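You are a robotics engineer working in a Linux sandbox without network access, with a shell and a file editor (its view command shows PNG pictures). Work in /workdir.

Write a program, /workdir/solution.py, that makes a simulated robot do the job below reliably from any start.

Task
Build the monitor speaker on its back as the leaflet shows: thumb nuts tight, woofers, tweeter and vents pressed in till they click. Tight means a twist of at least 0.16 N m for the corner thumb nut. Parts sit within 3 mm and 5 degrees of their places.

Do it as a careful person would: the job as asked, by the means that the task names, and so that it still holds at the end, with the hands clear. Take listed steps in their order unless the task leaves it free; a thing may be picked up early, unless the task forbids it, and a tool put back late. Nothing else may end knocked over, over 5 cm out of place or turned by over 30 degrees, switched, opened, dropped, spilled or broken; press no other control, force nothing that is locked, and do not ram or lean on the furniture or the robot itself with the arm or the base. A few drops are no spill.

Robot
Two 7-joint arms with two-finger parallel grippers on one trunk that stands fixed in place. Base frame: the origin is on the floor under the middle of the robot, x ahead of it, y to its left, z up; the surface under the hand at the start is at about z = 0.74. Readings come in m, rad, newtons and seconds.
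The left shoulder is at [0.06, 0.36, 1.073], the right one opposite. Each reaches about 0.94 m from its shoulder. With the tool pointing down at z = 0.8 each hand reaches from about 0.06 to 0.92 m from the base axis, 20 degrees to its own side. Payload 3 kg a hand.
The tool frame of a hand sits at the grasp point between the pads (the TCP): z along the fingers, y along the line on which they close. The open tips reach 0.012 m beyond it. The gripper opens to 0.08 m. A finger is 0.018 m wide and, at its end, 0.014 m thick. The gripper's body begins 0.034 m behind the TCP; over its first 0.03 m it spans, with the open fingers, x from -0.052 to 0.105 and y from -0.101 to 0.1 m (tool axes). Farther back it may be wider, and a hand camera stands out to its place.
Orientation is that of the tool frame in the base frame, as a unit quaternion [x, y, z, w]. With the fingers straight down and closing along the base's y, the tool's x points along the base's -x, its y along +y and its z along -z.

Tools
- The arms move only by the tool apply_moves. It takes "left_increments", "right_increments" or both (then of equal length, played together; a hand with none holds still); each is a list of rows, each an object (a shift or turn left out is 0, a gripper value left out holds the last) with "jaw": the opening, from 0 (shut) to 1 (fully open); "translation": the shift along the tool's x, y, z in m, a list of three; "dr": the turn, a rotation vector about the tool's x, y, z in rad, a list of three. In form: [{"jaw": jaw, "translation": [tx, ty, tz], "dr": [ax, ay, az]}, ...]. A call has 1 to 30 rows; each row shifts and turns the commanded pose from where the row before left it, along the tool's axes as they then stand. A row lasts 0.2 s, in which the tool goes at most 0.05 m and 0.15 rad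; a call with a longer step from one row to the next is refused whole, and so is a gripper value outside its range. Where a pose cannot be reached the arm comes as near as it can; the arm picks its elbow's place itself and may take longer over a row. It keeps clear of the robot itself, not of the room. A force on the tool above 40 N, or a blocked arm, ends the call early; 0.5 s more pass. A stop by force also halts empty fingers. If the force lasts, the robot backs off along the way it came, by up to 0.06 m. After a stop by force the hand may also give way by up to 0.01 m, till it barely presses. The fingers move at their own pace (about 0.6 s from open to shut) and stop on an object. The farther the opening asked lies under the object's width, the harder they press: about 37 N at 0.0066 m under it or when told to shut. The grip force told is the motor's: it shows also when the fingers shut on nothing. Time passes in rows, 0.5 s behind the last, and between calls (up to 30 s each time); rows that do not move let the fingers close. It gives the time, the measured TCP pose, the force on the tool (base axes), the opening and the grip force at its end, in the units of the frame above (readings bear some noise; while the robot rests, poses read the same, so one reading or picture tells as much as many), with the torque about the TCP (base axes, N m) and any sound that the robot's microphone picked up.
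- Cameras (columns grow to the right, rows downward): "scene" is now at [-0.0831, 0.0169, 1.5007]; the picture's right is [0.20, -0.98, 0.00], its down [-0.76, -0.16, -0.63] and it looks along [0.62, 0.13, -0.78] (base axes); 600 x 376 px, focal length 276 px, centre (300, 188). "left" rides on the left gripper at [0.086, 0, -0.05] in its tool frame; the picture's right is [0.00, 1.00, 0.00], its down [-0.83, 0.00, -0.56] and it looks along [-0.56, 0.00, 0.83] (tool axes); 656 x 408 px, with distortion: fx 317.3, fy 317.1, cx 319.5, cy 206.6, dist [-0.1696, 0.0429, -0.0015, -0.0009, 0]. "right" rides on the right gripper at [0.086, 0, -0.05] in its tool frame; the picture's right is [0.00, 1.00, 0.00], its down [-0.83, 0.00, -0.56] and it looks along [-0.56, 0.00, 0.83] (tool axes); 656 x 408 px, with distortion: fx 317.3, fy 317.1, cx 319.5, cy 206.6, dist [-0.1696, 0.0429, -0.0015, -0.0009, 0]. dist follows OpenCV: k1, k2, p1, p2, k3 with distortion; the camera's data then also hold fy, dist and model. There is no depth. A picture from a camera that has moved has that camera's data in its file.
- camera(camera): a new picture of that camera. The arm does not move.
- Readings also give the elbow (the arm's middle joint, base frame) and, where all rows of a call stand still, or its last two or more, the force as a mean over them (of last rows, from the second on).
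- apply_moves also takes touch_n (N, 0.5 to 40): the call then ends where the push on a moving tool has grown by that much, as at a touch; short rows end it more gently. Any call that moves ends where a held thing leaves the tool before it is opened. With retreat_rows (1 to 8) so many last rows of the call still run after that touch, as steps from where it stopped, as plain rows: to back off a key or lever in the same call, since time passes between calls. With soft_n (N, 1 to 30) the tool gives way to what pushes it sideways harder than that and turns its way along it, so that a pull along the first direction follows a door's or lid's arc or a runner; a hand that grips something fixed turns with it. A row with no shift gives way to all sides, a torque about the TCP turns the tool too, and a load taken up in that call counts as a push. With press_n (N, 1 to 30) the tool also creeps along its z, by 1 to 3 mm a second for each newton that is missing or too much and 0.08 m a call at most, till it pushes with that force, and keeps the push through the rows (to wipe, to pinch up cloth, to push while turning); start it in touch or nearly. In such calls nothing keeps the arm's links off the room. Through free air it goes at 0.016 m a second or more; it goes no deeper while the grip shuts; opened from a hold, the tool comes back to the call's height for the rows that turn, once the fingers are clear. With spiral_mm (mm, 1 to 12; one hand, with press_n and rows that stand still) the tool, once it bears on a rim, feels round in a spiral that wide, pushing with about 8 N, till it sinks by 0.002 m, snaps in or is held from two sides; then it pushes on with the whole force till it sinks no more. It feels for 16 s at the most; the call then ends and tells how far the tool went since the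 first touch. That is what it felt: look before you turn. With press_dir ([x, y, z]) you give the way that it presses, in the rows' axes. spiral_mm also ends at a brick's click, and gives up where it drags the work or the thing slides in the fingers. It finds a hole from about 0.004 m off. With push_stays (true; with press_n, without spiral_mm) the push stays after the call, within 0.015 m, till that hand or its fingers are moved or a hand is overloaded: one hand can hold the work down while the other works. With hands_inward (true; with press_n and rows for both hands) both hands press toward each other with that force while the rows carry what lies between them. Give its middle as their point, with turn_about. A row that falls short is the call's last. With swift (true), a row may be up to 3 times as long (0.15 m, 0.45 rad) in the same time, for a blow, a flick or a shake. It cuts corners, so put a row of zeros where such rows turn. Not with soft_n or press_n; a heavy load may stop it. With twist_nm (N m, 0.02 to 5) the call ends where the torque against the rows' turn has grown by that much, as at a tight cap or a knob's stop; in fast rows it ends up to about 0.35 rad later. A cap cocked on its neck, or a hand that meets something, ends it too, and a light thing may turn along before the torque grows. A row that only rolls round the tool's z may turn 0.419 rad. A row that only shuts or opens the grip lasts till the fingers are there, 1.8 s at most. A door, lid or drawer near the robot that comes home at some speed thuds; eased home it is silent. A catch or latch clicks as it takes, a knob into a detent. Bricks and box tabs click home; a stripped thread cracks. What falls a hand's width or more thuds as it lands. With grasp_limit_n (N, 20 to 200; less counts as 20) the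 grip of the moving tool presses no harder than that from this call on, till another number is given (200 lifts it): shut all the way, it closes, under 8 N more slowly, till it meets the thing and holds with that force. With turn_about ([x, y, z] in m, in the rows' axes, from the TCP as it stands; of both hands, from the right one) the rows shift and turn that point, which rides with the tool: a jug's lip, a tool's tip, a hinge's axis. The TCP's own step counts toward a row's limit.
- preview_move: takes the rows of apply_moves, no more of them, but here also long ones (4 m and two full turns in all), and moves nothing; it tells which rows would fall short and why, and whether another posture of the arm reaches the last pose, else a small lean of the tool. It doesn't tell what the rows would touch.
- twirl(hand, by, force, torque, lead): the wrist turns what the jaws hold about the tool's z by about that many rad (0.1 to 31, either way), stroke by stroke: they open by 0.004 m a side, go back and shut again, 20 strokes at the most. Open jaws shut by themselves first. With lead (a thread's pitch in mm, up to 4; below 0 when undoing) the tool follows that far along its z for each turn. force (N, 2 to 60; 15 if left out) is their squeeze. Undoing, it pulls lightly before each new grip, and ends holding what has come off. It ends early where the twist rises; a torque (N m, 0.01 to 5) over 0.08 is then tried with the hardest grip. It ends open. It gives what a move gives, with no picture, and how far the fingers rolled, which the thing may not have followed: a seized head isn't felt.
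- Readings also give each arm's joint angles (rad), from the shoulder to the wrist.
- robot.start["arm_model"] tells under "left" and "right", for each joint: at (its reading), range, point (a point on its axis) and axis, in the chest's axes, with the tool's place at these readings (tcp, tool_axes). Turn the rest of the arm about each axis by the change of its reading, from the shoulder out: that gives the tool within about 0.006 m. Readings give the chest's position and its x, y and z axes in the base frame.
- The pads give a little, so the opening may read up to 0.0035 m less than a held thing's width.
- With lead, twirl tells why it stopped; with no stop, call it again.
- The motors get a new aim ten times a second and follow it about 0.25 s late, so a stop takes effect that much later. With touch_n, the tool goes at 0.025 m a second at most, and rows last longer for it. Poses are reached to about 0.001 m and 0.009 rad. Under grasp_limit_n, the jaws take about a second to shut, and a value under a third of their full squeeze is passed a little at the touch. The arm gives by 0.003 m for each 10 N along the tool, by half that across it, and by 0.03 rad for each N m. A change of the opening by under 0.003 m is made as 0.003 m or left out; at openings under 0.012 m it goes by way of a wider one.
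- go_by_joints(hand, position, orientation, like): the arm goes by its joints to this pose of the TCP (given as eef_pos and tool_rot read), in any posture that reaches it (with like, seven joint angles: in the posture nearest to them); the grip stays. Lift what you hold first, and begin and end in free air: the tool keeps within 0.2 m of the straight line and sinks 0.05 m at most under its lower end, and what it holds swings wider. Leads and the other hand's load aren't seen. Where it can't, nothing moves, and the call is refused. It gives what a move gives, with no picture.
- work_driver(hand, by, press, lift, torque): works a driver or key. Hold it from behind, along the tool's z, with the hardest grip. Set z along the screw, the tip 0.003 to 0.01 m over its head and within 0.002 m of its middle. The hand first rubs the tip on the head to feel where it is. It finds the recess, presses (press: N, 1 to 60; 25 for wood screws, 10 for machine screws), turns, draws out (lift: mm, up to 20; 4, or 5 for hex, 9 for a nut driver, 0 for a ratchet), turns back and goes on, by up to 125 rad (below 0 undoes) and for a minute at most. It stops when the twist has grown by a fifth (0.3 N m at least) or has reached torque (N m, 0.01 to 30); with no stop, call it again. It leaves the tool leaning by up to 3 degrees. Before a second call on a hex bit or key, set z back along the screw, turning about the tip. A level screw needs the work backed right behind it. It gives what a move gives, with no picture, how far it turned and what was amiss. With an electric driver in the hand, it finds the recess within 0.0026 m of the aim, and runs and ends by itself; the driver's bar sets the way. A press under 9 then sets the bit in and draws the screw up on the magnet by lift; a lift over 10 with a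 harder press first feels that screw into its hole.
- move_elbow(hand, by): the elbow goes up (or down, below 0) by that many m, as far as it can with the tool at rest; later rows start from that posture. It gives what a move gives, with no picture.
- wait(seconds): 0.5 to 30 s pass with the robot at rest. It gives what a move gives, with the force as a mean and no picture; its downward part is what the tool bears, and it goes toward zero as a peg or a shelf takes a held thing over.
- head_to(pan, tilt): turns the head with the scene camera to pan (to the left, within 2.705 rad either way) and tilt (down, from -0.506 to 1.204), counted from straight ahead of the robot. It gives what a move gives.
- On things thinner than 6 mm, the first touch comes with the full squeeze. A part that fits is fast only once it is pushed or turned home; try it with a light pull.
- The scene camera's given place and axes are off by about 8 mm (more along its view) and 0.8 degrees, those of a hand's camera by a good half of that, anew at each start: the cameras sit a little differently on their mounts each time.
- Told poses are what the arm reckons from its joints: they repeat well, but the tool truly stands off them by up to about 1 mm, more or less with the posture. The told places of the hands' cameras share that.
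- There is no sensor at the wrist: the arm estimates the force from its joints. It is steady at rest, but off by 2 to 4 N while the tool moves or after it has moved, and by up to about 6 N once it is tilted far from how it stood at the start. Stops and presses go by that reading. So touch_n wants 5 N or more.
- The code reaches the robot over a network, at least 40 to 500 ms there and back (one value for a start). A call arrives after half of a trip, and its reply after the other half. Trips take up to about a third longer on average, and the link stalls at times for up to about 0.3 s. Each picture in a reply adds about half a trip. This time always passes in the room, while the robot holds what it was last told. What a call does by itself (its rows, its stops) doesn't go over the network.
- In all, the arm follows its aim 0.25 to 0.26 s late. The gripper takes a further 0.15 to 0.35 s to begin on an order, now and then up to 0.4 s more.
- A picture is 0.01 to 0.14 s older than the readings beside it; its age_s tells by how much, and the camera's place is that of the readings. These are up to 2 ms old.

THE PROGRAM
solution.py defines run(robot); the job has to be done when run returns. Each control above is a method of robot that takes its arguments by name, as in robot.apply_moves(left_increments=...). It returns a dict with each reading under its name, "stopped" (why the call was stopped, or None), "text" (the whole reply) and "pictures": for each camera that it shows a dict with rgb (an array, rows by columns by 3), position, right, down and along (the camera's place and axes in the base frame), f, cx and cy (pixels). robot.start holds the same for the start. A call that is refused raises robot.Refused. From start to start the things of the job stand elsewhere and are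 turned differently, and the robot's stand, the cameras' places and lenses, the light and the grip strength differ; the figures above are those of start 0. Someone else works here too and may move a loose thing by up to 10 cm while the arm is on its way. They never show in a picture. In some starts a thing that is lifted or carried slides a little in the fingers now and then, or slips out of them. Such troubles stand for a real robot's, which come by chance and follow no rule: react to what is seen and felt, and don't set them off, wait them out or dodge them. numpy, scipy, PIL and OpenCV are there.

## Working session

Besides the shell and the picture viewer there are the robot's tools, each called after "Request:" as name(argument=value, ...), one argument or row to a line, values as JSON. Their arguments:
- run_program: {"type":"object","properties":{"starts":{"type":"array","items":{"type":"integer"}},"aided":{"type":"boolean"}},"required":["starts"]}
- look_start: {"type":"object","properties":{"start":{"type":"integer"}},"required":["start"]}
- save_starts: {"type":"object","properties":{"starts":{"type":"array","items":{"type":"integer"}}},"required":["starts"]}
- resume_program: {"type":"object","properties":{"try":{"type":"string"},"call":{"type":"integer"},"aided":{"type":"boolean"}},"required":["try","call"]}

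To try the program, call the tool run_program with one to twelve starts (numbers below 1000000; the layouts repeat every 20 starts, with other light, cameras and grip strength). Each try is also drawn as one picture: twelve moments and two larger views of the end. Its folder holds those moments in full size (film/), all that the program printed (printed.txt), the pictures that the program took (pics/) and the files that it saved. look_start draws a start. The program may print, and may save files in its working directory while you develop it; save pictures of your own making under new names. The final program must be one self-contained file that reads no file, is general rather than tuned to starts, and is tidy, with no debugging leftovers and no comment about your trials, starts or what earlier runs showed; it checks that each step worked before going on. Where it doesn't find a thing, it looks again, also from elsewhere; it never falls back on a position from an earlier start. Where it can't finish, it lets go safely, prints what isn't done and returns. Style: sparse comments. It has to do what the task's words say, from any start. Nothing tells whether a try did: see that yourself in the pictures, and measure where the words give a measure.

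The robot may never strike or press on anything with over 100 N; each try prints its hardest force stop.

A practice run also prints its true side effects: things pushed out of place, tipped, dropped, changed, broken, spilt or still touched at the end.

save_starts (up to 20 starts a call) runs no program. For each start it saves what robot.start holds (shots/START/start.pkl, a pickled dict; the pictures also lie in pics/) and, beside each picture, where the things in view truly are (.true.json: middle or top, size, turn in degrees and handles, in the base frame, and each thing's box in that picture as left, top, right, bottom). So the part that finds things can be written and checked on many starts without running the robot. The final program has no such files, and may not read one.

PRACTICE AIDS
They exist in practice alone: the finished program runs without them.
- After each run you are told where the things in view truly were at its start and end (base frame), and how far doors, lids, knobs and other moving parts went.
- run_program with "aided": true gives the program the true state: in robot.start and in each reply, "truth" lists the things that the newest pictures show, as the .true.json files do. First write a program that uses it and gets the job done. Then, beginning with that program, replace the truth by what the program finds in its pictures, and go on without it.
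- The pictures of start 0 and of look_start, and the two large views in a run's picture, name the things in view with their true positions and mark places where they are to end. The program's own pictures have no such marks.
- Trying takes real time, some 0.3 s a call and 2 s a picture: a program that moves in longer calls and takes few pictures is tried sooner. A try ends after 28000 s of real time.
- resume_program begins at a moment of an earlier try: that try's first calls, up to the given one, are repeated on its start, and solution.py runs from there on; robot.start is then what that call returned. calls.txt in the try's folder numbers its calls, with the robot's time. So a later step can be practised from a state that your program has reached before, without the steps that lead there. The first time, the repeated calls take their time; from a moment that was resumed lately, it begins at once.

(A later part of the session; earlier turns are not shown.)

```bash
cd /workdir && ls && wc -l src/* && cat build.sh && cat dev_x3.py && cat dev_common.py
```

```text
__pycache__
base0.py
build.sh
dbg.py
dev_collect.py
dev_common.py
dev_r.py
dev_x1.py
dev_x2.py
dev_x3.py
dump.py
ed.py
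fix0.pkl
lib.py
mont.py
pfit.py
pics
runs
shots
show.py
solution.py
src
start0
t_b1.py
t_c1.py
t_cal.py
t_cal2.py
t_f1.py
t_f2.py
t_fr.py
t_fr2.py
t_h1.py
t_h2.py
t_j1.py
t_j2.py
t_k1.py
t_k2.py
t_l1.py
t_l2.py
t_l3.py
t_o1.py
t_p1.py
t_p2.py
t_p3.py
t_reach.py
t_w1.py
v
vis0.py
   88 src/a_geom.py
  362 src/b_vision.py
  356 src/c_parts.py
  126 src/d_find.py
  211 src/e_arm.py
  238 src/f_bench.py
  379 src/g_job.py
 1760 total
#!/bin/sh
cd /workdir; cat src/*.py dev_common.py "$@" > solution.py; python -m py_compile solution.py
RESUME=('018_start47',325)
def nut_truth(arm):
    r=arm.call('camera',camera=arm.side); t=r['truth']; t=t['things'] if isinstance(t,dict) else t
    t=[x for x in t if 'nut' in x['name'] and x['centre'][2]>.8]
    return [(np.round(np.array(x['centre'])*1e3,1).tolist(),x['yaw']) for x in t]
def mz(arm,n=1): return np.array([arm.call('wait',seconds=.5)[arm.side+'_moment'][2] for _ in range(n)])
_stroke=Arm.stroke
def stroke(a,angle,force):
    _stroke(a,angle,force); m=a.read('moment')[2]; log('STROKE',force,m,nut_truth(a))
Arm.stroke=stroke
def twist_home(j,arm,stroke):
    for force in (20,28,200,200):
        arm.stroke(stroke,force); log('MZ closed',mz(arm,4), arm.call('wait',seconds=3)[arm.side+'_moment'])
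        arm.jaw(.03); log('MZ open',mz(arm,4),arm.call('wait',seconds=3)[arm.side+'_moment'])
    arm.roll(-stroke)
    for tq in (.17,.22,.3):
        arm.call('twirl',hand=arm.side,by=.6,force=40,torque=tq); log('TWIRL',nut_truth(arm))
    raise SystemExit
Job.twist_home=twist_home
_r2=run
def run(robot):
    try: _r2(robot)
    except SystemExit: pass


import pickle,os,time,traceback,builtins
np.set_printoptions(precision=2,suppress=True,linewidth=170)
LOG=open('log.txt','w'); NPIC=[0]; NCALL=[0]; JOB=[None]; QUIET=[0]
def log(*a): builtins.print(*a,file=LOG,flush=True)
def print(*a):
    log('PRINT',*a)
    if a[0]!='inspect': builtins.print(*a)
def pstr(T): return '%s %s'%((T[:3,3]*1e3).round(1),(rotvec(T[:3,:3])/DEG).round(1))
def pid(p): return ('speaker',[ALLSEATS.index(s) for s in p.filled]) if isinstance(p,Speaker) else ('rack',[(b.T,b.half) for b in p.solids]) if isinstance(p,Rack) else ('pad',p.block.half[:2]*1e3) if isinstance(p,Pad) and p is not PAD else [k for k,v in globals().items() if v is p and k.isupper()][0]
ALLSEATS=[s for st in STEPS for s in st]
def keep(view,item=None):
    os.makedirs('dbg',exist_ok=True)
    if not hasattr(view,'n'):
        NPIC[0]+=1; view.n=NPIC[0]; view.items=[]
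    if item: view.items.append((pid(item[0]),item[1],[(b.T,b.half,b.round) for b in item[2]]))
    pickle.dump(dict(pic=view.pic,fix=inv(view.told)@view.T,tool=view.tool,gap=view.gap,white=view.white,items=view.items[-3:],side=view.side),open('dbg/%03d.pkl'%view.n,'wb'))
    return view.n
_call=Arm.call
def call(a,control,**k):
    NCALL[0]+=1
    try: r=_call(a,control,**k)
    except Trouble as t: log('  #%d'%NCALL[0],control,'TROUBLE',t,a.pose[:3,3]*1e3,a.readings['text'].split('head pan')[-1][22:].replace('\n','|')); raise
    if control=='camera': a.lastpic=r['pictures'][a.side]
    else:
        extra=r['text'].split('head pan')[-1].split('\n',1)[1:]; extra=extra[0].replace('\n',' | ') if extra else ''
        extra=extra.replace('; the commanded pose now lies on the row\'s line, as far along as the tool got','').replace('the force on the tool changed by as much as was asked','TOUCH')
        n=len(k.get(a.side+'_increments',()))
        log('  #%d %.0fs'%(NCALL[0],r['t']),a.side[0],control if not n else 'x%d'%n,' '.join('%s=%.3g'%(x[:5],y) for x,y in k.items() if isinstance(y,(int,float))),(a.pose[:3,3]*1e3).round(1),'%.1f'%(yaw_and_lean(a.pose)[0]/DEG),np.round(a.read('force')),'g%.1f %.0fN'%(a.gap*1e3,a.read('finger_force')),extra)
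    return r
Arm.call=call
_look=Arm.look
def look(a):
    v=_look(a); v.pic=a.lastpic; v.gap=a.gap; v.side=a.side; keep(v); return v
Arm.look=look
_locate,_held=locate,locate_held
def locate(view,part,T,radius=0.008,turn=0.0,freedom=ON_TABLE,solids=()):
    f=_locate(view,part,T,radius,turn,freedom,solids)
    if not QUIET[0]: log(' loc',keep(view,(part,f.T,solids)),part.name,(f.T[:3,3]-T[:3,3])*1e3,rotvec(f.T[:3,:3]@T[:3,:3].T)/DEG,'%.2f n%d'%(f.share,f.count))
    return f
def locate_held(view,part,T,tool,freedom,solids=()):
    f=_held(view,part,T,tool,freedom,solids)
    log(' held',keep(view,(part,f.T,solids)),part.name,pstr(inv(tool)@f.T@inv(T)@tool),'%.2f n%d'%(f.share,f.count)); return f
_find=Plan.find
def find(s,part,count=1):
    QUIET[0]=1; r=_find(s,part,count); QUIET[0]=0
    log(' find',part.name,count,[(T[:2,3].round(3).tolist(),round(yaw_of(T)/DEG)) for T in r]); return r
Plan.find=find
def save_state(j):
    def th(t): return t and (pid(t.part),t.T,t.slot)
    os.makedirs('state',exist_ok=True)
    pickle.dump(dict(arms=[(a.lens_fix,a.white,a.aim) for a in j.arms],speaker=j.speaker.T,rack=j.rack.T,leaflet=j.leaflet and j.leaflet.T,loose=[th(t) for t in j.loose],filled=[ALLSEATS.index(s) for s in j.filled],clutter=j.clutter,room=j.room),open('state/%d.pkl'%NCALL[0],'wb'))
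def traced(cls,name):
    f=getattr(cls,name)
    def g(s,*a,**k):
        if name=='fill': save_state(s); log('======',NCALL[0],a[0].part.name,a[0].T[:2,3]*1e3)
        else: log('--',name,*[x.side if isinstance(x,Arm) else x.part.name if isinstance(x,Thing) else '' for x in a])
        r=f(s,*a,**k)
        if name in('watch','sway_down','calibrate'): log('   ->',r*1e3 if name=='watch' else r,pstr(inv(s.speaker.T)@a[0].load.T) if name!='calibrate' else pstr(a[0].lens_fix))
        return r
    setattr(cls,name,g)
for n in 'fill pick relay hand_over approach aim_at sway_down watch tighten inspect press_home look_for survey set_down calibrate'.split(): traced(Job,n)
RESUME=None
_begin=Job.begin
def begin(j):
    if not RESUME: return _begin(j)
    d=pickle.load(open('/workdir/runs/%s/state/%d.pkl'%RESUME,'rb')); NCALL[0]=RESUME[1]
    for a,x in zip(j.arms,d['arms']): a.lens_fix,a.white,a.aim=x
    j.filled=[ALLSEATS[i] for i in d['filled']]; j.speaker=Thing(Speaker(j.filled),d['speaker']); j.rack=Thing(Rack([]),d['rack'])
    j.leaflet=None if d['leaflet'] is None else Thing(LEAFLET,d['leaflet']); j.loose=[Thing(globals()[p],T,s) for p,T,s in d['loose']]; j.clutter,j.room=d['clutter'],d['room']
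    f=Job.fill; Job.fill=lambda s,seat: None if seat in s.filled else f(s,seat)
Job.begin=begin
_run=run
def run(robot):
    t=time.time()
    try: _run(robot)
    except Exception: log(traceback.format_exc()); builtins.print(traceback.format_exc()[-600:])
    log('real %.0f'%(time.time()-t))
```

```bash
cd /workdir && cat src/g_job.py
```

```text
# ---------------------------------------------------------------- the job

class Job(Bench):
    def build(self):
        self.begin()
        for _ in range(3):
            if not (self.speaker and self.rack):
                self.survey()
        if not (self.speaker and self.rack):
            raise Trouble('the frame or the rack of boards was not found')
        for step in STEPS:
            if step[0].part is LONG_BOARD:
                self.make_room()
            for seat in sorted(step, key=lambda seat: -self.arms[0].stretch(self.place(seat))):
                self.fill(seat)

    def place(self, seat, yaw=0):
        return self.speaker.T @ seat.T @ spot(yaw=yaw)

    def fill(self, seat):
        for attempts_left in range(5, -1, -1):
            try:
                self.free_hands()
                arm = self.fetch(seat)
                thing = arm.load
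                self.mount(arm, seat)
                break
            except Trouble as trouble:
                print(f'{seat.part.name}: {trouble}')
                if not attempts_left:
                    raise
        self.loose.remove(thing)
        self.filled.append(seat)
        self.speaker.part = Speaker(self.filled)

    def free_hands(self):
        for arm in self.arms:
            if arm.load:
                thing = arm.load
                T = self.free_place(arm, thing, arm.grip) if thing.slot is None else self.rack.T @ thing.slot
                if T is None:
                    raise Trouble(f'there is no room to put the {thing.part.name} down')
                self.set_down(arm, T)

    # ---- getting a part into the right hand

    def best_turn(self, arm, seat, grip, thing):
        """The cost, the yaw and the height of release of the best way into the seat."""
        points = self.points(thing)
        return min((self.cost(arm, raised(self.place(seat, yaw) @ grip.T, height), grip.width + 10 * MM, points)
                    + 2 * k ** 0.5, yaw, height)
                   for yaw in seat.part.symmetry for k, height in enumerate(seat.part.let_go(grip)))

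    def best_way(self, thing, seat, at_seat):
        """The cost, the hand and the grip with which the thing is best taken to the seat."""
        best, points = (np.inf, None, None), self.points(thing)
        for arm in self.arms:
            for grip in thing.part.grips:
                last = self.other(arm) if thing.part is LYING_VENT else arm
                key = last, seat, seat.part.grips[0] if isinstance(seat.part, Round) else grip
                if key not in at_seat:
                    at_seat[key] = self.best_turn(*key, thing)[0]
                if at_seat[key] < best[0]:
                    cost = at_seat[key] + self.cost(arm, thing.T @ grip.T, grip.opening, points)
                    best = (cost, arm, grip) if cost < best[0] else best
        return best

    def choose(self, seat, at_seat):
        """The thing for the seat, with the other empty seats of its kind in mind."""
        things = [thing for thing in self.loose if thing.part.name == seat.part.name]
        seats = [seat] + [s for s in SEATS if s.part is seat.part and s is not seat and s not in self.filled]
        if things:
            costs = [[min(self.best_way(thing, s, at_seat)[0], 30) for thing in things] for s in seats[:len(things)]]
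            return things[linear_sum_assignment(costs)[1][0]]

    def fetch(self, seat):
        """Gives the hand that then holds a part for the seat."""
        for _ in range(6):
            at_seat = {}
            thing = self.choose(seat, at_seat)
            if not thing:
                self.survey()
                continue
            _, arm, grip = self.best_way(thing, seat, at_seat)
            if not arm:
                self.relay(thing, seat)
            elif self.pick(arm, thing, grip):
                return self.hand_over(arm) if thing.part is LYING_VENT else arm
        raise Trouble('it was not found')

    @contextmanager
    def ahead(self, seat):
        """Pretends for a while that the steps before the seat's are done."""
        done = [s for s in SEATS[:SEATS.index(seat)] if s.part is not seat.part]
        now = self.speaker.part, self.loose
        self.speaker.part = Speaker({*done, *self.filled})
        self.loose = [thing for thing in self.loose if all(thing.part.name != s.part.name for s in done)]
        yield
        self.speaker.part, self.loose = now

    def ways_out(self, thing):
        """Cost, hand and grip of the ways to lift the thing at all, the best first."""
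        part, points, ways = thing.part, self.points(thing), []
        spare = zip(np.linspace(0.5, 2, len(part.spare)), part.spare)
        for extra, grip in [*((0, grip) for grip in part.grips), *spare]:
            for lean in (0, -15, 15, -27, 27, -38, 38):
                T = raised(nudge(thing.T @ grip.T, [0, 0, 0, 0, lean * DEG, 0]), 3 * MM if lean else 0)
                ways += [(extra + abs(lean) / 15 + self.cost(arm, T, grip.opening, points), arm,
                          grip.at(inv(thing.T) @ T)) for arm in self.arms]
        return sorted(ways, key=lambda way: way[0])

    def relay(self, thing, seat):
        """Moves a thing that no hand can take to its seat to a place from which one can."""
        at_seat = {}

        def suits(T):
            before, thing.T = thing.T, T
            with self.ahead(seat):
                cost = self.best_way(thing, seat, at_seat)[0]
            thing.T = before
            return cost < min(at_seat.values()) + 2

        ways = self.ways_out(thing) if thing.slot is None else []
        for cost, arm, grip in ways[:2] + [way for way in ways if way[1] is not ways[0][1]][:2]:
            T = self.free_place(arm, thing, grip, suits) if cost < np.inf else None
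            if T is not None:
                if self.pick(arm, thing, grip):
                    self.set_down(arm, T)
                return
        raise Trouble('it is out of reach')

    def make_room(self):
        """Moves those things aside that the walls of the speaker are going to hem in."""
        for seat in [seat for seat in SEATS if isinstance(seat.part, Round)]:
            with self.ahead(seat):
                thing = self.choose(seat, {})
                hemmed = thing and not self.best_way(thing, seat, {})[1]
                later = self.ways_out(thing)[0][0] if hemmed else 0
            if hemmed and self.ways_out(thing)[0][0] < later - 1:
                try:
                    self.relay(thing, seat)
                except Trouble as trouble:
                    print(f'{seat.part.name}: {trouble}')
                    self.free_hands()

    def hand_over(self, giver):
        """Passes a vent, held by its tube, to the other hand, which takes it by its flange."""
        taker, vent, grip = self.other(giver), giver.load, VENT.grips[0]
        self.travel(giver, upright([0.45, 0, 0.96], -giver.sign * 90 * DEG, [-giver.sign * 42 * DEG, 0, 0]))

        def target():
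            z = -vent.T[:3, 2]
            y = unit(np.cross(z, giver.pose[:3, 2]))
            return pose(apply(vent.T, grip.T[:3, 3]), np.c_[np.cross(y, z), y, z])

        self.travel(taker, nudge(target(), [0, 0, -0.07, 0, 0, 0]), grip.opening, alone=False)
        taker.go(nudge(target(), [0, 0, -0.025, 0, 0, 0]), touch_n=10)
        found = locate_held(taker.look(), VENT, vent.T, giver.pose, (4, 2, 4, 2, 8, 2), giver.hand)
        if found.shows(VENT):
            vent.T = found.T
        goal, T = target(), vent.T
        taker.go(goal, touch_n=8)
        taker.take(vent, grip.at(inv(T) @ goal))
        giver.release()
        vent.part = VENT
        giver.go(nudge(giver.aim, [0, 0, -0.05, 0, 0, 0]), step=0.02)
        self.park(giver)
        return taker

    # ---- putting a part into its seat

    def mount(self, arm, seat):
        part, thing = seat.part, arm.load
        yaw, height = self.approach(arm, seat)
        if isinstance(part, Board):
            self.slot_in(arm, seat, yaw, height)
        elif part is PAD:
            goal = self.aim_at(arm, seat, yaw, 14 * MM)
            arm.lower(raised(goal, -1 * MM))
        elif part is NUT:
            self.feel_in(arm, seat, yaw, NUT.start * MM)
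            self.tighten(arm, seat)
        elif isinstance(part, Plug):
            self.feel_in(arm, seat, yaw, part.let_go(arm.grip)[0])
        else:
            self.feel_in(arm, seat, yaw, -1 * MM)
        if arm.load:
            arm.release()
        thing.T, thing.slot = self.place(seat, yaw), None
        arm.rise((60 if part.radius > 0.03 else 30) * MM)
        self.inspect(arm, thing, seat)
        if isinstance(part, Plug):
            self.press_home(arm, thing, seat)

    def approach(self, arm, seat):
        """Brings the load high over its seat, and gives the yaw and the height at which to let it go."""
        for _ in range(3):
            cost, yaw, height = self.best_turn(arm, seat, arm.grip, arm.load)
            if cost == np.inf:
                raise Trouble('its seat is out of reach')
            goal = self.place(seat, yaw) @ arm.grip.T
            self.travel(arm, raised(goal, max(SAFE - goal[2, 3], 0.14 if seat.part is BAFFLE else 0)))
            view = arm.look()
            if not isinstance(seat.part, Board):
                self.measure_load(arm, view, 0.55)
            if self.sight(view, self.speaker):
                return yaw, height
            self.look_for(arm, self.speaker)
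        raise Trouble('the frame was not found')

    def aim_at(self, arm, seat, yaw, height):
        """Looks again from just over the seat, and sets the load that high over it."""
        arm.go(raised(self.place(seat, yaw) @ arm.grip.T, height + (50 if seat.part is BAFFLE else 8) * MM), touch_n=12)
        view = arm.look()
        self.measure_load(arm, view, 0.72)
        if not self.sight(view, self.speaker):
            yaw, _ = self.approach(arm, seat)
            arm.go(raised(self.place(seat, yaw) @ arm.grip.T, height + 8 * MM), touch_n=12)
        goal = self.place(seat, yaw) @ arm.grip.T
        arm.settle(raised(goal, height))
        return goal

    def sway_down(self, arm, part, goal, grow):
        """Lowers the load a little past its seat's rim, swaying it. Tells whether it went in."""
        offsets = swaying(part.sway, 24, grow)
        heights = np.linspace(part.rim + 1.5, part.rim - 4.5, len(offsets)) * MM
        if arm.move(*[raised(goal, z) @ off for z, off in zip(heights, offsets)], touch_n=7):
            return True
        for more in (1.2, 2):
            if arm.over(goal) > (part.rim - 2.8) * MM:
                arm.press(6, swaying(part.sway, 18, grow * more))
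        return arm.over(goal) < (part.rim - 2.8) * MM

    def feel_in(self, arm, seat, yaw, depth):
        """Sets the load in until it is only depth over its seat."""
        part = seat.part
        for grow in (1, 1.3, 1.7):
            if grow > 1:
                yaw, _ = self.approach(arm, seat)
            goal = self.aim_at(arm, seat, yaw, (part.rim + 4) * MM)
            if self.sway_down(arm, part, goal, grow):
                for _ in range(3):
                    if arm.lower(raised(arm.aim, depth - arm.aim[2, 3] + goal[2, 3])) < 2.5 * MM:
                        return
                    arm.press(6, swaying(part.sway, 12))
                    if arm.over(goal) < depth + 2.5 * MM:
                        return
            arm.rise((part.rim + 10) * MM - arm.over(goal))
        raise Trouble('it did not go in')

    def watch_from(self, arm, T):
        """A pose from which the other hand sees the face of a board that this one holds over T."""
        watcher, points, best = self.other(arm), self.points(arm.load), (np.inf, None)
        limb = np.linspace(arm.shoulder, arm.wrist_point(arm.pose), 20)
        for turn in [side + a for side in (90, 270) for a in range(-60, 61, 10)]:
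            yaw = yaw_of(T) + turn * DEG
            for distance in (0.2, 0.24):
                goal = upright([*T[:2, 3], 0.97] - rz(yaw) @ [distance, 0, 0], yaw, rz(yaw) @ [0, -25 * DEG, 0])
                own = np.linspace(watcher.shoulder, watcher.wrist_point(goal), 20)
                apart = np.linalg.norm(own[:, None] - limb, axis=-1).min()
                cost = watcher.strain(goal) / 2 + (wrap(turn - 90, 180) / 30) ** 2 + 20 * distance \
                    + 3 * ramp(apart, 0.28, 0.18)
                if cost < best[0] and apart > 0.18 and self.clearance(goal, 0.08, points) > 30 * MM:
                    best = cost, goal
        if best[1] is None:
            raise Trouble('the other hand cannot see the board')
        return best[1]

    def watch(self, arm, T):
        """Measures by the other hand's camera how the board sits. Gives its lower corners' heights over T."""
        view, board = self.other(arm).look(), arm.load
        frame = Thing(self.speaker.part, self.speaker.T)
        found = locate(view, frame.part, frame.T, 5 * MM, 0, (5, 5, 1, 0, 0, 1), self.solids(self.speaker) + arm.hand)
        if not found.shows(frame.part):
            raise Trouble('the frame is not where it was')
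        frame.T = found.T
        tool = frame.T @ inv(self.speaker.T) @ arm.pose
        found = locate_held(view, board.part, tool @ inv(arm.grip.T), tool, board.part.in_hand, arm.hand + frame.solids)
        if found.share > 0.5 and found.count >= 30:
            arm.grip = arm.grip.at(inv(found.T) @ tool)
            board.T = arm.pose @ inv(arm.grip.T)
        return apply(board.T, [[s * board.part.radius, 0, 0] for s in (-1, 1)])[:, 2] - T[2, 3]

    def slot_in(self, arm, seat, yaw, height):
        part = seat.part
        self.travel(self.other(arm), self.watch_from(arm, self.place(seat)), 0.08, alone=False)
        for grow in (1, 1, 1.4, 1.4, 1.8):
            self.watch(arm, self.place(seat))
            arm.settle(raised(self.place(seat, yaw) @ arm.grip.T, (part.rim + 8) * MM))
            self.sight(arm.look(), self.speaker)
            self.watch(arm, self.place(seat))
            goal = self.place(seat, yaw) @ arm.grip.T
            arm.settle(raised(goal, (part.rim + 4) * MM))
            self.sway_down(arm, part, goal, grow)
            if self.watch(arm, self.place(seat)).max() < (part.rim - 2) * MM:
                goal = self.place(seat, yaw) @ arm.grip.T
                arm.go(raised(goal, arm.over(goal) - 1 * MM), touch_n=12)
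                for _ in range(3):
                    if arm.lower(raised(goal, height - 2 * MM), 8) < 4 * MM:
                        return
                    arm.press(6, swaying(part.sway, 12, 0.7))
            arm.rise((part.rim + 12) * MM - arm.over(goal))
        raise Trouble('it did not go into its slots')

    def stroke_room(self, arm, T):
        """The yaw at which a stroke about the pose T begins, and how far it may turn."""
        points, yaw = self.points(self.speaker, arm.load), yaw_and_lean(T)[0]

        def room(way):
            for a in np.arange(1, 19) * 10 * DEG:
                turned = upright(T[:3, 3], yaw + way * a)
                if arm.strain(turned) == np.inf or self.clearance(turned, 32 * MM, points) < 10 * MM:
                    return a - 10 * DEG
            return np.pi

        back, on = room(1), room(-1)
        if back + on < 0.5:
            raise Trouble('there is no room to turn it')
        stroke = min(back + on, 3.2)
        return yaw + stroke * back / (back + on), stroke

    def tighten(self, arm, seat):
        """Runs the nut down with a light grip, and twists it home with the hardest."""
        T = upright(self.place(seat)[:3, 3] + 16 * MM * UP, yaw_and_lean(arm.pose)[0])
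        first, stroke = self.stroke_room(arm, T)
        arm.roll(max(0, wrap(yaw_and_lean(T)[0] - first + stroke / 2) + stroke / 2))
        arm.release()
        arm.settle(upright(T[:3, 3], first - stroke))
        for rolled in np.arange(0, 42, stroke):
            arm.stroke(stroke, 20)
        self.twist_home(arm, stroke)
        arm.jaw(32 * MM, grasp_limit_n=200)
        arm.go(upright(arm.aim[:3, 3], yaw_and_lean(T)[0]))

    def inspect(self, arm, thing, seat):
        """Checks by a picture that a part which was let go sits in its seat."""
        view, part = arm.look(), thing.part
        if part is not BAFFLE:
            self.sight(view, self.speaker)
        T = self.place(seat)
        found = locate(view, part, pose(T[:3, 3], thing.T[:3, :3]), 3 * MM, 0,
                       (3, 3, 3, 3, 3, 0 if isinstance(part, Round) else 3), self.speaker.solids)
        off = offset(thing.T, found.T)
        print('inspect', part.name, (off / np.repeat([MM, DEG], 3)).round(1), round(found.share, 2), found.count)

    def press_home(self, arm, thing, seat):
        part, T = thing.part, self.place(seat)
        yaw = yaw_and_lean(arm.aim)[0]
        goal = upright(T[:3, 3] + (part.top + 12) * MM * UP, yaw)
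        arm.go(raised(goal, 12 * MM), opening=part.apart * MM, touch_n=12)
        arm.settle(raised(goal, 8 * MM))
        arm.lower(goal)
        for force in (14, 26, 34):
            if 'snap' in arm.press(force, [np.eye(4)] * 8)['text']:
                break
        else:
            print('no click', arm.over(goal))
        arm.rise(30 * MM)

    def finish(self):
        try:
            self.free_hands()
        except Trouble as trouble:
            print(f'could not put down what was held: {trouble}')
        for arm in self.arms:
            self.park(arm)


def run(robot):
    job = Job(robot)
    try:
        job.build()
    except Trouble as trouble:
        print(f'stopped: {trouble}')
    job.finish()
    missing = [seat.part.name for seat in SEATS if seat not in job.filled]
    print('not fitted: ' + ', '.join(missing) if missing else 'the speaker is built')
```

```bash
cd /workdir && cat src/e_arm.py src/f_bench.py
```

```text
# ---------------------------------------------------------------- arms

class Trouble(Exception):
    """A step went wrong."""


def upright(p, yaw, lean=(0, 0, 0)):
    """Tool pose with the fingers down, turned by yaw and then leaned (base axes)."""
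    return pose(p, rot(lean) @ rz(yaw) @ DOWN)


def yaw_and_lean(T):
    axis = np.cross(-UP, T[:3, 2])
    lean = unit(axis) * np.arctan2(norm(axis), -T[2, 2])
    return yaw_of(rot(-lean) @ T[:3, :3] @ DOWN), lean


def rows_through(poses):
    steps = [offset(a, b) for a, b in zip(poses, poses[1:])]
    return [{'translation': step[:3].tolist(), 'dr': step[3:].tolist()} for step in steps]


def rolling(angle):
    n = int(abs(angle) / 0.41) + 1
    return [{'dr': [0, 0, angle / n]}] * n


def swaying(sway, n, grow=1.0):
    """Small offsets of the tool that sweep the play of a part over its seat, from and to rest."""
    k = np.arange(1, n + 1)
    size = grow * np.minimum(1, np.minimum(k, n - k) / 3)
    periods = (6.5, 6.5, 10) if sway[0] == sway[1] else (11, 6, 8.5)
    x, y, turn = (size * a * np.sin(2 * np.pi * k / period + phase)
                  for a, period, phase in zip(sway, periods, (np.pi / 2, 0, 0)))
    return [spot(*values) for values in zip(x, y, 0 * k, turn)]


class Arm:
    REACH, INNER, WRIST, TOOL = 0.775, 0.26, 150 * DEG, 0.24

    def __init__(self, robot, readings, side):
        self.robot, self.readings, self.side = robot, readings, side
        self.sign = 1 if side == 'left' else -1
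        self.shoulder = np.array([0.06, 0.36 * self.sign])
        self.home = upright([0.35, 0.5 * self.sign, 1.05], 0)
        self.lens_fix, self.white = np.eye(4), None
        self.aim = self.pose
        self.load = self.grip = None

    def read(self, name):
        return self.readings[f'{self.side}_{name}']

    @property
    def pose(self):
        return pose(self.read('eef_pos'), Rotation.from_quat(self.read('tool_rot')).as_matrix())

    @property
    def gap(self):
        return self.read('finger_gap')

    @property
    def hand(self):
        return [solid.moved(self.pose) for solid in HAND_BODY + fingers(self.gap)]

    def over(self, goal):
        return self.pose[2, 3] - goal[2, 3]

    def holds(self, grip):
        return 3 * MM < self.gap < grip.width + 3 * MM and self.read('finger_force') > 1

    def call(self, control, **arguments):
        try:
            reply = getattr(self.robot, control)(**arguments)
        except self.robot.Refused as refusal:
            raise Trouble(f'{control} was refused: {refusal}')
        self.readings.update(reply)
        if self.load:
            self.load.T = self.pose @ inv(self.grip.T)
            if not self.holds(self.grip):
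                lost, self.load, self.aim = self.load, None, self.pose
                lost.T = flat(*lost.p[:2], TABLE, yaw_of(lost.T)) @ lost.part.rest
                raise Trouble(f'the {lost.part.name} slipped out of the fingers')
        return reply

    def play(self, rows, **options):
        return self.call('apply_moves', **{self.side + '_increments': rows}, **options)

    def look(self):
        picture = self.call('camera', camera=self.side)['pictures'][self.side]
        view = View(picture, self.lens_fix, self.pose, self.gap, self.white)
        view.carried = self.load.body if self.load else []
        return view

    def wrist_point(self, T):
        return T[:2, 3] - self.TOOL * T[:2, 2]

    def stretch(self, T):
        return norm(self.wrist_point(T) - self.shoulder) + 0.09 * tilt_of(T) ** 2

    def wrist(self, p, yaw):
        """The last joint's turn away from the middle of its range."""
        d = p[:2] - self.shoulder
        return wrap(yaw - np.arctan2(d[1], d[0]) + self.sign * 45 * DEG)

    def strain(self, T):
        """Small where the pose is easy for the arm, infinite where it is out of reach."""
        stretch, wrist = self.stretch(T), abs(self.wrist(T[:3, 3], yaw_and_lean(T)[0]))
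        if not self.INNER < stretch < self.REACH or wrist > self.WRIST or self.wrist_point(T)[0] < 0.2:
            return np.inf
        return (wrist / self.WRIST) ** 2 + ramp(stretch, 0.68, self.REACH) + ramp(stretch, 0.32, self.INNER)

    def path(self, start, goal, step):
        """Poses from start to goal that keep off the shoulder and turn the way that the wrist allows."""
        (yaw0, lean0), (yaw1, lean1) = yaw_and_lean(start), yaw_and_lean(goal)
        p0, p1 = start[:3, 3], goal[:3, 3]
        turn = wrap(yaw1 - yaw0)
        if abs(turn) > 0.3 or norm(p1 - p0) > 0.05:
            swing = wrap(self.wrist(p0, 0) - self.wrist(p1, 0))
            turn = self.wrist(p1, yaw1) - self.wrist(p0, yaw0) + swing
        angle = abs(turn) + norm(lean1 - lean0)
        n = int(np.ceil(max(norm(p1 - p0) / step, angle / min(0.14, 10 * step), 1)))
        poses = [upright(p0 + t * (p1 - p0), yaw0 + t * turn, lean0 + t * (lean1 - lean0))
                 for t in np.linspace(0, 1, n + 1)]
        spokes = [self.wrist_point(T) - self.shoulder for T in poses]
        least = min(self.INNER, norm(spokes[0]), norm(spokes[-1]))
        poses = [shifted(T, [*unit(d) * max(0, least - norm(d)), 0]) for T, d in zip(poses, spokes)]
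        if any(norm(offset(a, b)[:3]) > 0.049 for a, b in zip(poses, poses[1:])):
            return self.path(start, goal, 0.8 * step)
        return poses[1:]

    def move(self, *goals, step=0.045, opening=None, **options):
        """Goes through the goals, and tells whether it got there without a stop."""
        poses = [self.aim]
        for goal in goals:
            poses += self.path(poses[-1], goal, step)
        rows = rows_through(poses)
        if opening is not None:
            rows[0]['jaw'] = min(opening / 0.08, 1)
        for i in range(0, len(rows), 30):
            stopped = self.play(rows[i:i + 30], **options)['stopped']
            if stopped:
                break
        off = offset(poses[-1], self.pose)
        arrived = not stopped and norm(off[:3]) < 5 * MM and norm(off[3:]) < 0.03
        self.aim = poses[-1] if arrived else self.pose
        return arrived

    def go(self, goal, **options):
        """The force reading is rough while the arm moves, so one stop is not yet an obstacle."""
        if not self.move(goal, **options) and not self.move(goal, **{**options, 'touch_n': 9}):
            raise Trouble(f'the {self.side} arm did not get where it was sent')

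    def rise(self, height):
        self.go(raised(self.aim, height), step=0.015)

    def settle(self, goal):
        """Goes to the goal and works off what the joints' friction leaves of the way."""
        self.go(goal, touch_n=12)
        for _ in range(3):
            off = offset(goal, self.pose)
            if norm(off[:2]) < 0.45 * MM and abs(off[5]) < 0.004:
                break
            self.aim = nudge(goal, off / 2)
            self.go(goal)

    def lower(self, goal, force=7):
        """Goes down onto the goal, or until it touches. Gives the height that is left."""
        for _ in range(3):
            before = self.over(goal)
            self.move(goal, step=0.005, touch_n=force)
            if not 2.5 * MM < self.over(goal) < before - 1 * MM:
                break
        return self.over(goal)

    def press(self, force, offsets, **options):
        reply = self.play(rows_through([np.eye(4), *offsets]), press_n=force, **options)
        self.aim = self.pose
        return reply

    def roll(self, angle, before=(), **options):
        """Turns about the fingers' axis, clockwise from above, after the rows given."""
        self.play([*before, *rolling(angle), {}, {}], **options)
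        self.aim = nudge(self.aim, [0, 0, 0, 0, 0, angle])

    def stroke(self, angle, force):
        """Opens, turns back by the angle, grips again and turns on with a slight push."""
        self.aim = nudge(self.aim, [0, 0, 0, 0, 0, -angle])
        self.roll(angle, [{'jaw': 0.38}, {'translation': [0, 0, -1 * MM]}, *rolling(-angle), {'jaw': 0},
                          {'translation': [0, 0, 1 * MM]}], grasp_limit_n=force)

    def jaw(self, opening, **options):
        if self.play([{'jaw': min(opening / 0.08, 1)}], **options)['stopped']:
            self.aim = self.pose

    def take(self, thing, grip):
        x, _, z = offset(thing.T @ grip.T, self.pose)[:3]
        if thing.part.soft:
            self.jaw(grip.width - 6 * MM)
            self.rise(4 * MM)
        self.jaw(0.7 * grip.width if thing.part.soft else 0, grasp_limit_n=200)
        if not self.holds(grip):
            self.jaw(grip.opening)
            raise Trouble(f'the fingers missed the {thing.part.name}')
        self.load, self.grip = thing, grip.at(nudge(grip.T, [x, 0, z, 0, 0, 0]))

    def release(self):
        thing, self.load = self.load, None
        self.jaw(self.grip.width + 10 * MM)
        return thing


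# ---------------------------------------------------------------- the table and what lies on it

SAFE = 0.93
SURVEY = ((0.43, 0.36, 1.03), (0.62, 0.36, 1.0), (0.62, 0.09, 1.0), (0.43, 0.09, 1.03))


def overlook(x, y, z):
    return upright([x, y, z], 0, [0, 15 * DEG, 0])


class Bench:
    """Keeps track of the things on the table, and moves the hands safely among them."""

    def __init__(self, robot):
        readings = dict(robot.start)
        self.arms = [Arm(robot, readings, side) for side in ('left', 'right')]
        self.speaker = self.rack = self.leaflet = None
        self.loose, self.filled = [], []
        self.clutter = self.room = np.zeros((0, 3))

    def other(self, arm):
        return self.arms[arm is self.arms[0]]

    def things(self, *but):
        return [t for t in (self.speaker, self.rack, self.leaflet, *self.loose) if t and t not in but]

    def solids(self, *but):
        return [solid for thing in self.things(*but) for solid in thing.body]

    def points(self, *but):
        return np.vstack([apply(thing.T, thing.part.points) for thing in self.things(*but)])

    def racked(self):
        return [t for t in self.loose if t.slot is not None and all(t is not arm.load for arm in self.arms)]

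    # ---- moving

    def clearance(self, T, gap, points):
        """The least distance from the hand at T to those of the points that are not below its fingertips."""
        hand = HAND_BODY + fingers(gap)
        middles, halves = np.array([s.T[:3, 3] for s in hand]), np.array([s.half for s in hand])
        bottom = (apply(T, middles)[:, 2] - halves @ np.abs(T[2, :3])).min()
        if bottom < TABLE + 1 * MM:
            return 0.0
        points = apply(inv(T), points[points[:, 2] > bottom - 0.5 * MM])
        points = points[(np.abs(points) < [0.15, 0.15, 0.3]).all(1)]
        outside = np.maximum(np.abs(points[:, None] - middles) - halves, 0)
        return np.sqrt((outside ** 2).sum(-1).min(initial=0.045 ** 2))

    def cost(self, arm, T, gap, points):
        strain = arm.strain(T)
        clear = self.clearance(T, gap, points) if strain < np.inf else 0
        if clear < 2.5 * MM:
            return np.inf
        return strain + 5 * ramp(clear, 25 * MM, 0) ** 2 + 4 * ramp(self.clearance(T, gap, self.clutter), 8 * MM, 0)

    def travel(self, arm, goal, opening=None, alone=True):
        """Goes up, across and gently down. Near the leaflet it draws back before it turns."""
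        if alone:
            self.park(self.other(arm))
        route = [raised(T, max(0, SAFE - T[2, 3])) for T in (arm.aim, goal)]
        if self.leaflet:
            leaflet = apply(self.leaflet.T, LEAFLET.points)
            reach = arm.load.part.radius + 0.03 if arm.load else 0
            for T in arm.path(*route, 0.045)[:-1]:
                if self.clearance(T, 0.08, leaflet) < 20 * MM or self.leaflet.solids[0].distance(T[:3, 3]) < reach:
                    back = self.leaflet.p[0] - max(0.07, reach - 0.04)
                    route[1:1] = [shifted(T, [min(0, back - T[0, 3]), 0, 0]) for T in route]
                    break
        for T in route:
            if norm(offset(arm.aim, T)) > 1 * MM:
                arm.go(T, opening=opening if T is route[-1] else None)
        if goal[2, 3] < SAFE or (opening and abs(arm.gap - opening) > 2 * MM):
            arm.go(goal, opening=opening, touch_n=12)

    def park(self, arm):
        if norm(offset(arm.aim, arm.home)) > 0.02:
            self.travel(arm, arm.home, alone=False)

    # ---- looking

    def look_round(self, shift=(0, 0)):
        views = []
        for arm in self.arms:
            for x, y, z in SURVEY:
                self.travel(arm, overlook(x + shift[0], arm.sign * y + shift[1], z), None if arm.load else 0.08)
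                views.append((arm, arm.look()))
            if arm.white is None:
                arm.white = np.median([view.white for _, view in views[-len(SURVEY):]], 0)
        return views

    def begin(self):
        """Finds the baffle, learns on it how the hand cameras sit, and then finds everything else."""
        for shift in ((0, 0), (-0.05, 0.04), (-0.08, -0.04)):
            views = self.look_round(shift)
            matches = Plan([view for _, view in views]).matches(BAFFLE, 1)
            if matches and all(self.calibrate(arm, matches[0][1]) for arm in self.arms[::-1]):
                return self.study(views)
        raise Trouble('the front baffle was not found')

    def calibrate(self, arm, T):
        middle, views = T[:2, 3], []
        azimuth = np.arctan2(*(middle - arm.shoulder)[::-1])
        for turn, z, back in ((45, 0.97, 0.03), (-25, 0.89, 0), (-95, 0.96, 0.03), (-165, 0.89, 0)):
            yaw = azimuth + arm.sign * turn * DEG
            goal = upright([*middle, z] - rz(yaw) @ [back, 0, 0], yaw)
            arm.go(goal) if views else self.travel(arm, goal)
            views.append(arm.look())
        for radius, turn in ((0.018, 4 * DEG), (0.004, 0)):
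            tries = [(locate(view, BAFFLE, raised(T, z * MM), radius, turn, FREE) for z in (0, -8, 8)) for view in views]
            fits = [f for f in (next((f for f in fits if f.share > 0.8), None) for fits in tries) if f]
            if len(fits) < 3:
                return False
            lens_fix, T, error = calibrate(fits)
            for view in views:
                view.T = view.told @ lens_fix
        if error < 0.5:
            arm.lens_fix = lens_fix
        return error < 0.5

    def study(self, views):
        """Finds afresh everything that is not in a hand."""
        for arm, view in views:
            view.T, view.white = view.told @ arm.lens_fix, arm.white
        views, racked = [view for _, view in views], self.racked()
        self.loose = [arm.load for arm in self.arms if arm.load]
        if not self.leaflet:
            self.leaflet = next((Thing(LEAFLET, T) for score, T in Plan(views).matches(LEAFLET, 1) if score > 0.6), None)
        for T in Plan(views, self.solids(self.speaker, self.rack)).find(Speaker(self.filled)):
            self.speaker = Thing(Speaker(self.filled), self.same_way(T, self.speaker))
        if not self.rack:
            racked = [Thing(part, None, slot) for part, slot in zip([LONG_BOARD] * 2 + [SHORT_BOARD] * 2, Rack.slots)]
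        rack = Rack([(board.part, board.slot) for board in racked])
        for T in Plan(views, self.solids(self.rack)).find(rack):
            self.rack = Thing(rack, T)
        if self.rack:
            self.loose += [Thing(board.part, self.rack.T @ board.slot, board.slot) for board in racked]
        for part in (BAFFLE, WOOFER, CROSSOVER, PAD, TWEETER, LYING_VENT, NUT):
            count = sum(seat.part.name == part.name and seat not in self.filled for seat in SEATS)
            count -= sum(thing.part.name == part.name for thing in self.loose)
            if count > 0:
                self.loose += [Thing(part, T) for T in Plan(views, self.solids()).find(part, count)]
        self.clutter, self.room = Plan(views, self.solids()).clutter()

    def survey(self):
        self.study(self.look_round(np.random.uniform([-0.07, -0.05], [0, 0.05])))

    @staticmethod
    def same_way(T, thing):
        """The frame looks the same from both ends: this keeps the end that was its front."""
        return T @ spot(yaw=180) if thing and T[:3, 0] @ thing.T[:3, 0] < 0 else T

    def sight(self, view, thing):
        """Whether the view shows the thing about where it was; if so, its place is corrected."""
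        inside = self.racked() if thing.slot is not None else []
        if inside:
            thing = self.rack
            thing.part = Rack([(board.part, board.slot) for board in inside])
        T, freedom = thing.T, ON_TABLE
        if thing is self.speaker:
            T, freedom = shifted(T, (TABLE - T[2, 3]) * UP), (20, 20, 1, 0, 0, 20)
        turn, solids = 2.5 * DEG, self.solids(thing, *inside)
        if len(thing.part.turns) == 1:
            turn, freedom = 0, (20, 20, 0, 0, 0, 0)
        found = locate(view, thing.part, T, 6 * MM, turn, freedom, solids)
        seen = found.shows(thing.part)
        if found.share < thing.part.least + 0.12:
            wide = locate(view, thing.part, T, 18 * MM, 4 * turn, freedom, solids)
            unmoved = norm(offset(found.T, wide.T)[:3]) < 1 * MM and norm(offset(found.T, T)[:3]) < 3 * MM
            found = wide if wide.share > found.share + 0.05 else found
            seen = found.shows(thing.part, 0.65 if unmoved else 1)
        if seen:
            thing.T = found.T
            for board in inside:
                board.T = thing.T @ board.slot
        return seen

    def look_for(self, arm, thing):
        """Seeks a thing that is not where it was: first round that place, then over the whole table."""
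        inside = self.racked() if thing.slot is not None else []
        thing, views = self.rack if inside else thing, []
        for side in (-0.06, 0.06):
            goal = overlook(np.clip(thing.p[0] - 0.03, 0.36, 0.62), np.clip(thing.p[1] + side, -0.5, 0.5), 1.0)
            if arm.strain(goal) < np.inf:
                self.travel(arm, goal)
                views.append(arm.look())
        half = [0.15 + thing.part.radius] * 2
        found = Plan(views, self.solids(thing, *inside), thing.p[:2], half).find(thing.part) if views else []
        if not found:
            return self.survey()
        thing.T = self.same_way(found[0], thing) if thing is self.speaker else found[0]
        for board in inside:
            board.T = thing.T @ board.slot

    def measure_load(self, arm, view, least):
        """Corrects how the load sits in the fingers, if enough of its edges agree."""
        load = arm.load
        found = locate_held(view, load.part.as_held(arm.grip, arm.gap), load.T, arm.pose, load.part.in_hand)
        if found.share > least and found.count >= 10:
            load.T, arm.grip = found.T, arm.grip.at(inv(found.T) @ arm.pose)

    # ---- taking and leaving

    def pick(self, arm, thing, grip):
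        """Takes the thing, or else finds out where it has gone."""
        self.travel(arm, raised(thing.T @ grip.T, thing.part.hover * MM), grip.opening)
        if not self.sight(arm.look(), thing):
            self.look_for(arm, thing)
            return False
        goal = thing.T @ grip.T
        arm.settle(raised(goal, 20 * MM))
        if arm.lower(goal, 8) > 3 * MM:
            raise Trouble(f'the fingers met something on their way to the {thing.part.name}')
        arm.take(thing, grip)
        arm.rise(30 * MM)
        return True

    def free_place(self, arm, thing, grip, suits=lambda T: True):
        """The nearest free place on the table where this hand can set the thing down."""
        part, points = thing.part, self.points(thing)
        spots = self.room[(self.room[:, 2] > part.radius + 0.012) & between(self.room[:, 0], 0.3, 0.7), :2]
        for xy in sorted(spots, key=lambda xy: norm(xy - thing.p[:2])):
            poses = [flat(*xy, TABLE, yaw * DEG) @ part.rest for yaw in range(0, 360, 30)]
            if np.hypot(*(points[:, :2] - xy).T).min() < part.radius + 0.03:
                continue
            for T in sorted(poses, key=lambda T: arm.strain(T @ grip.T)):
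                if self.cost(arm, T @ grip.T, grip.opening, points) < 4 and suits(T):
                    return T

    def set_down(self, arm, T):
        goal = T @ arm.grip.T
        self.travel(arm, raised(goal, 30 * MM))
        arm.settle(raised(goal, 22 * MM))
        arm.lower(raised(goal, -1.5 * MM))
        arm.release().T = T
        arm.rise(40 * MM)
```

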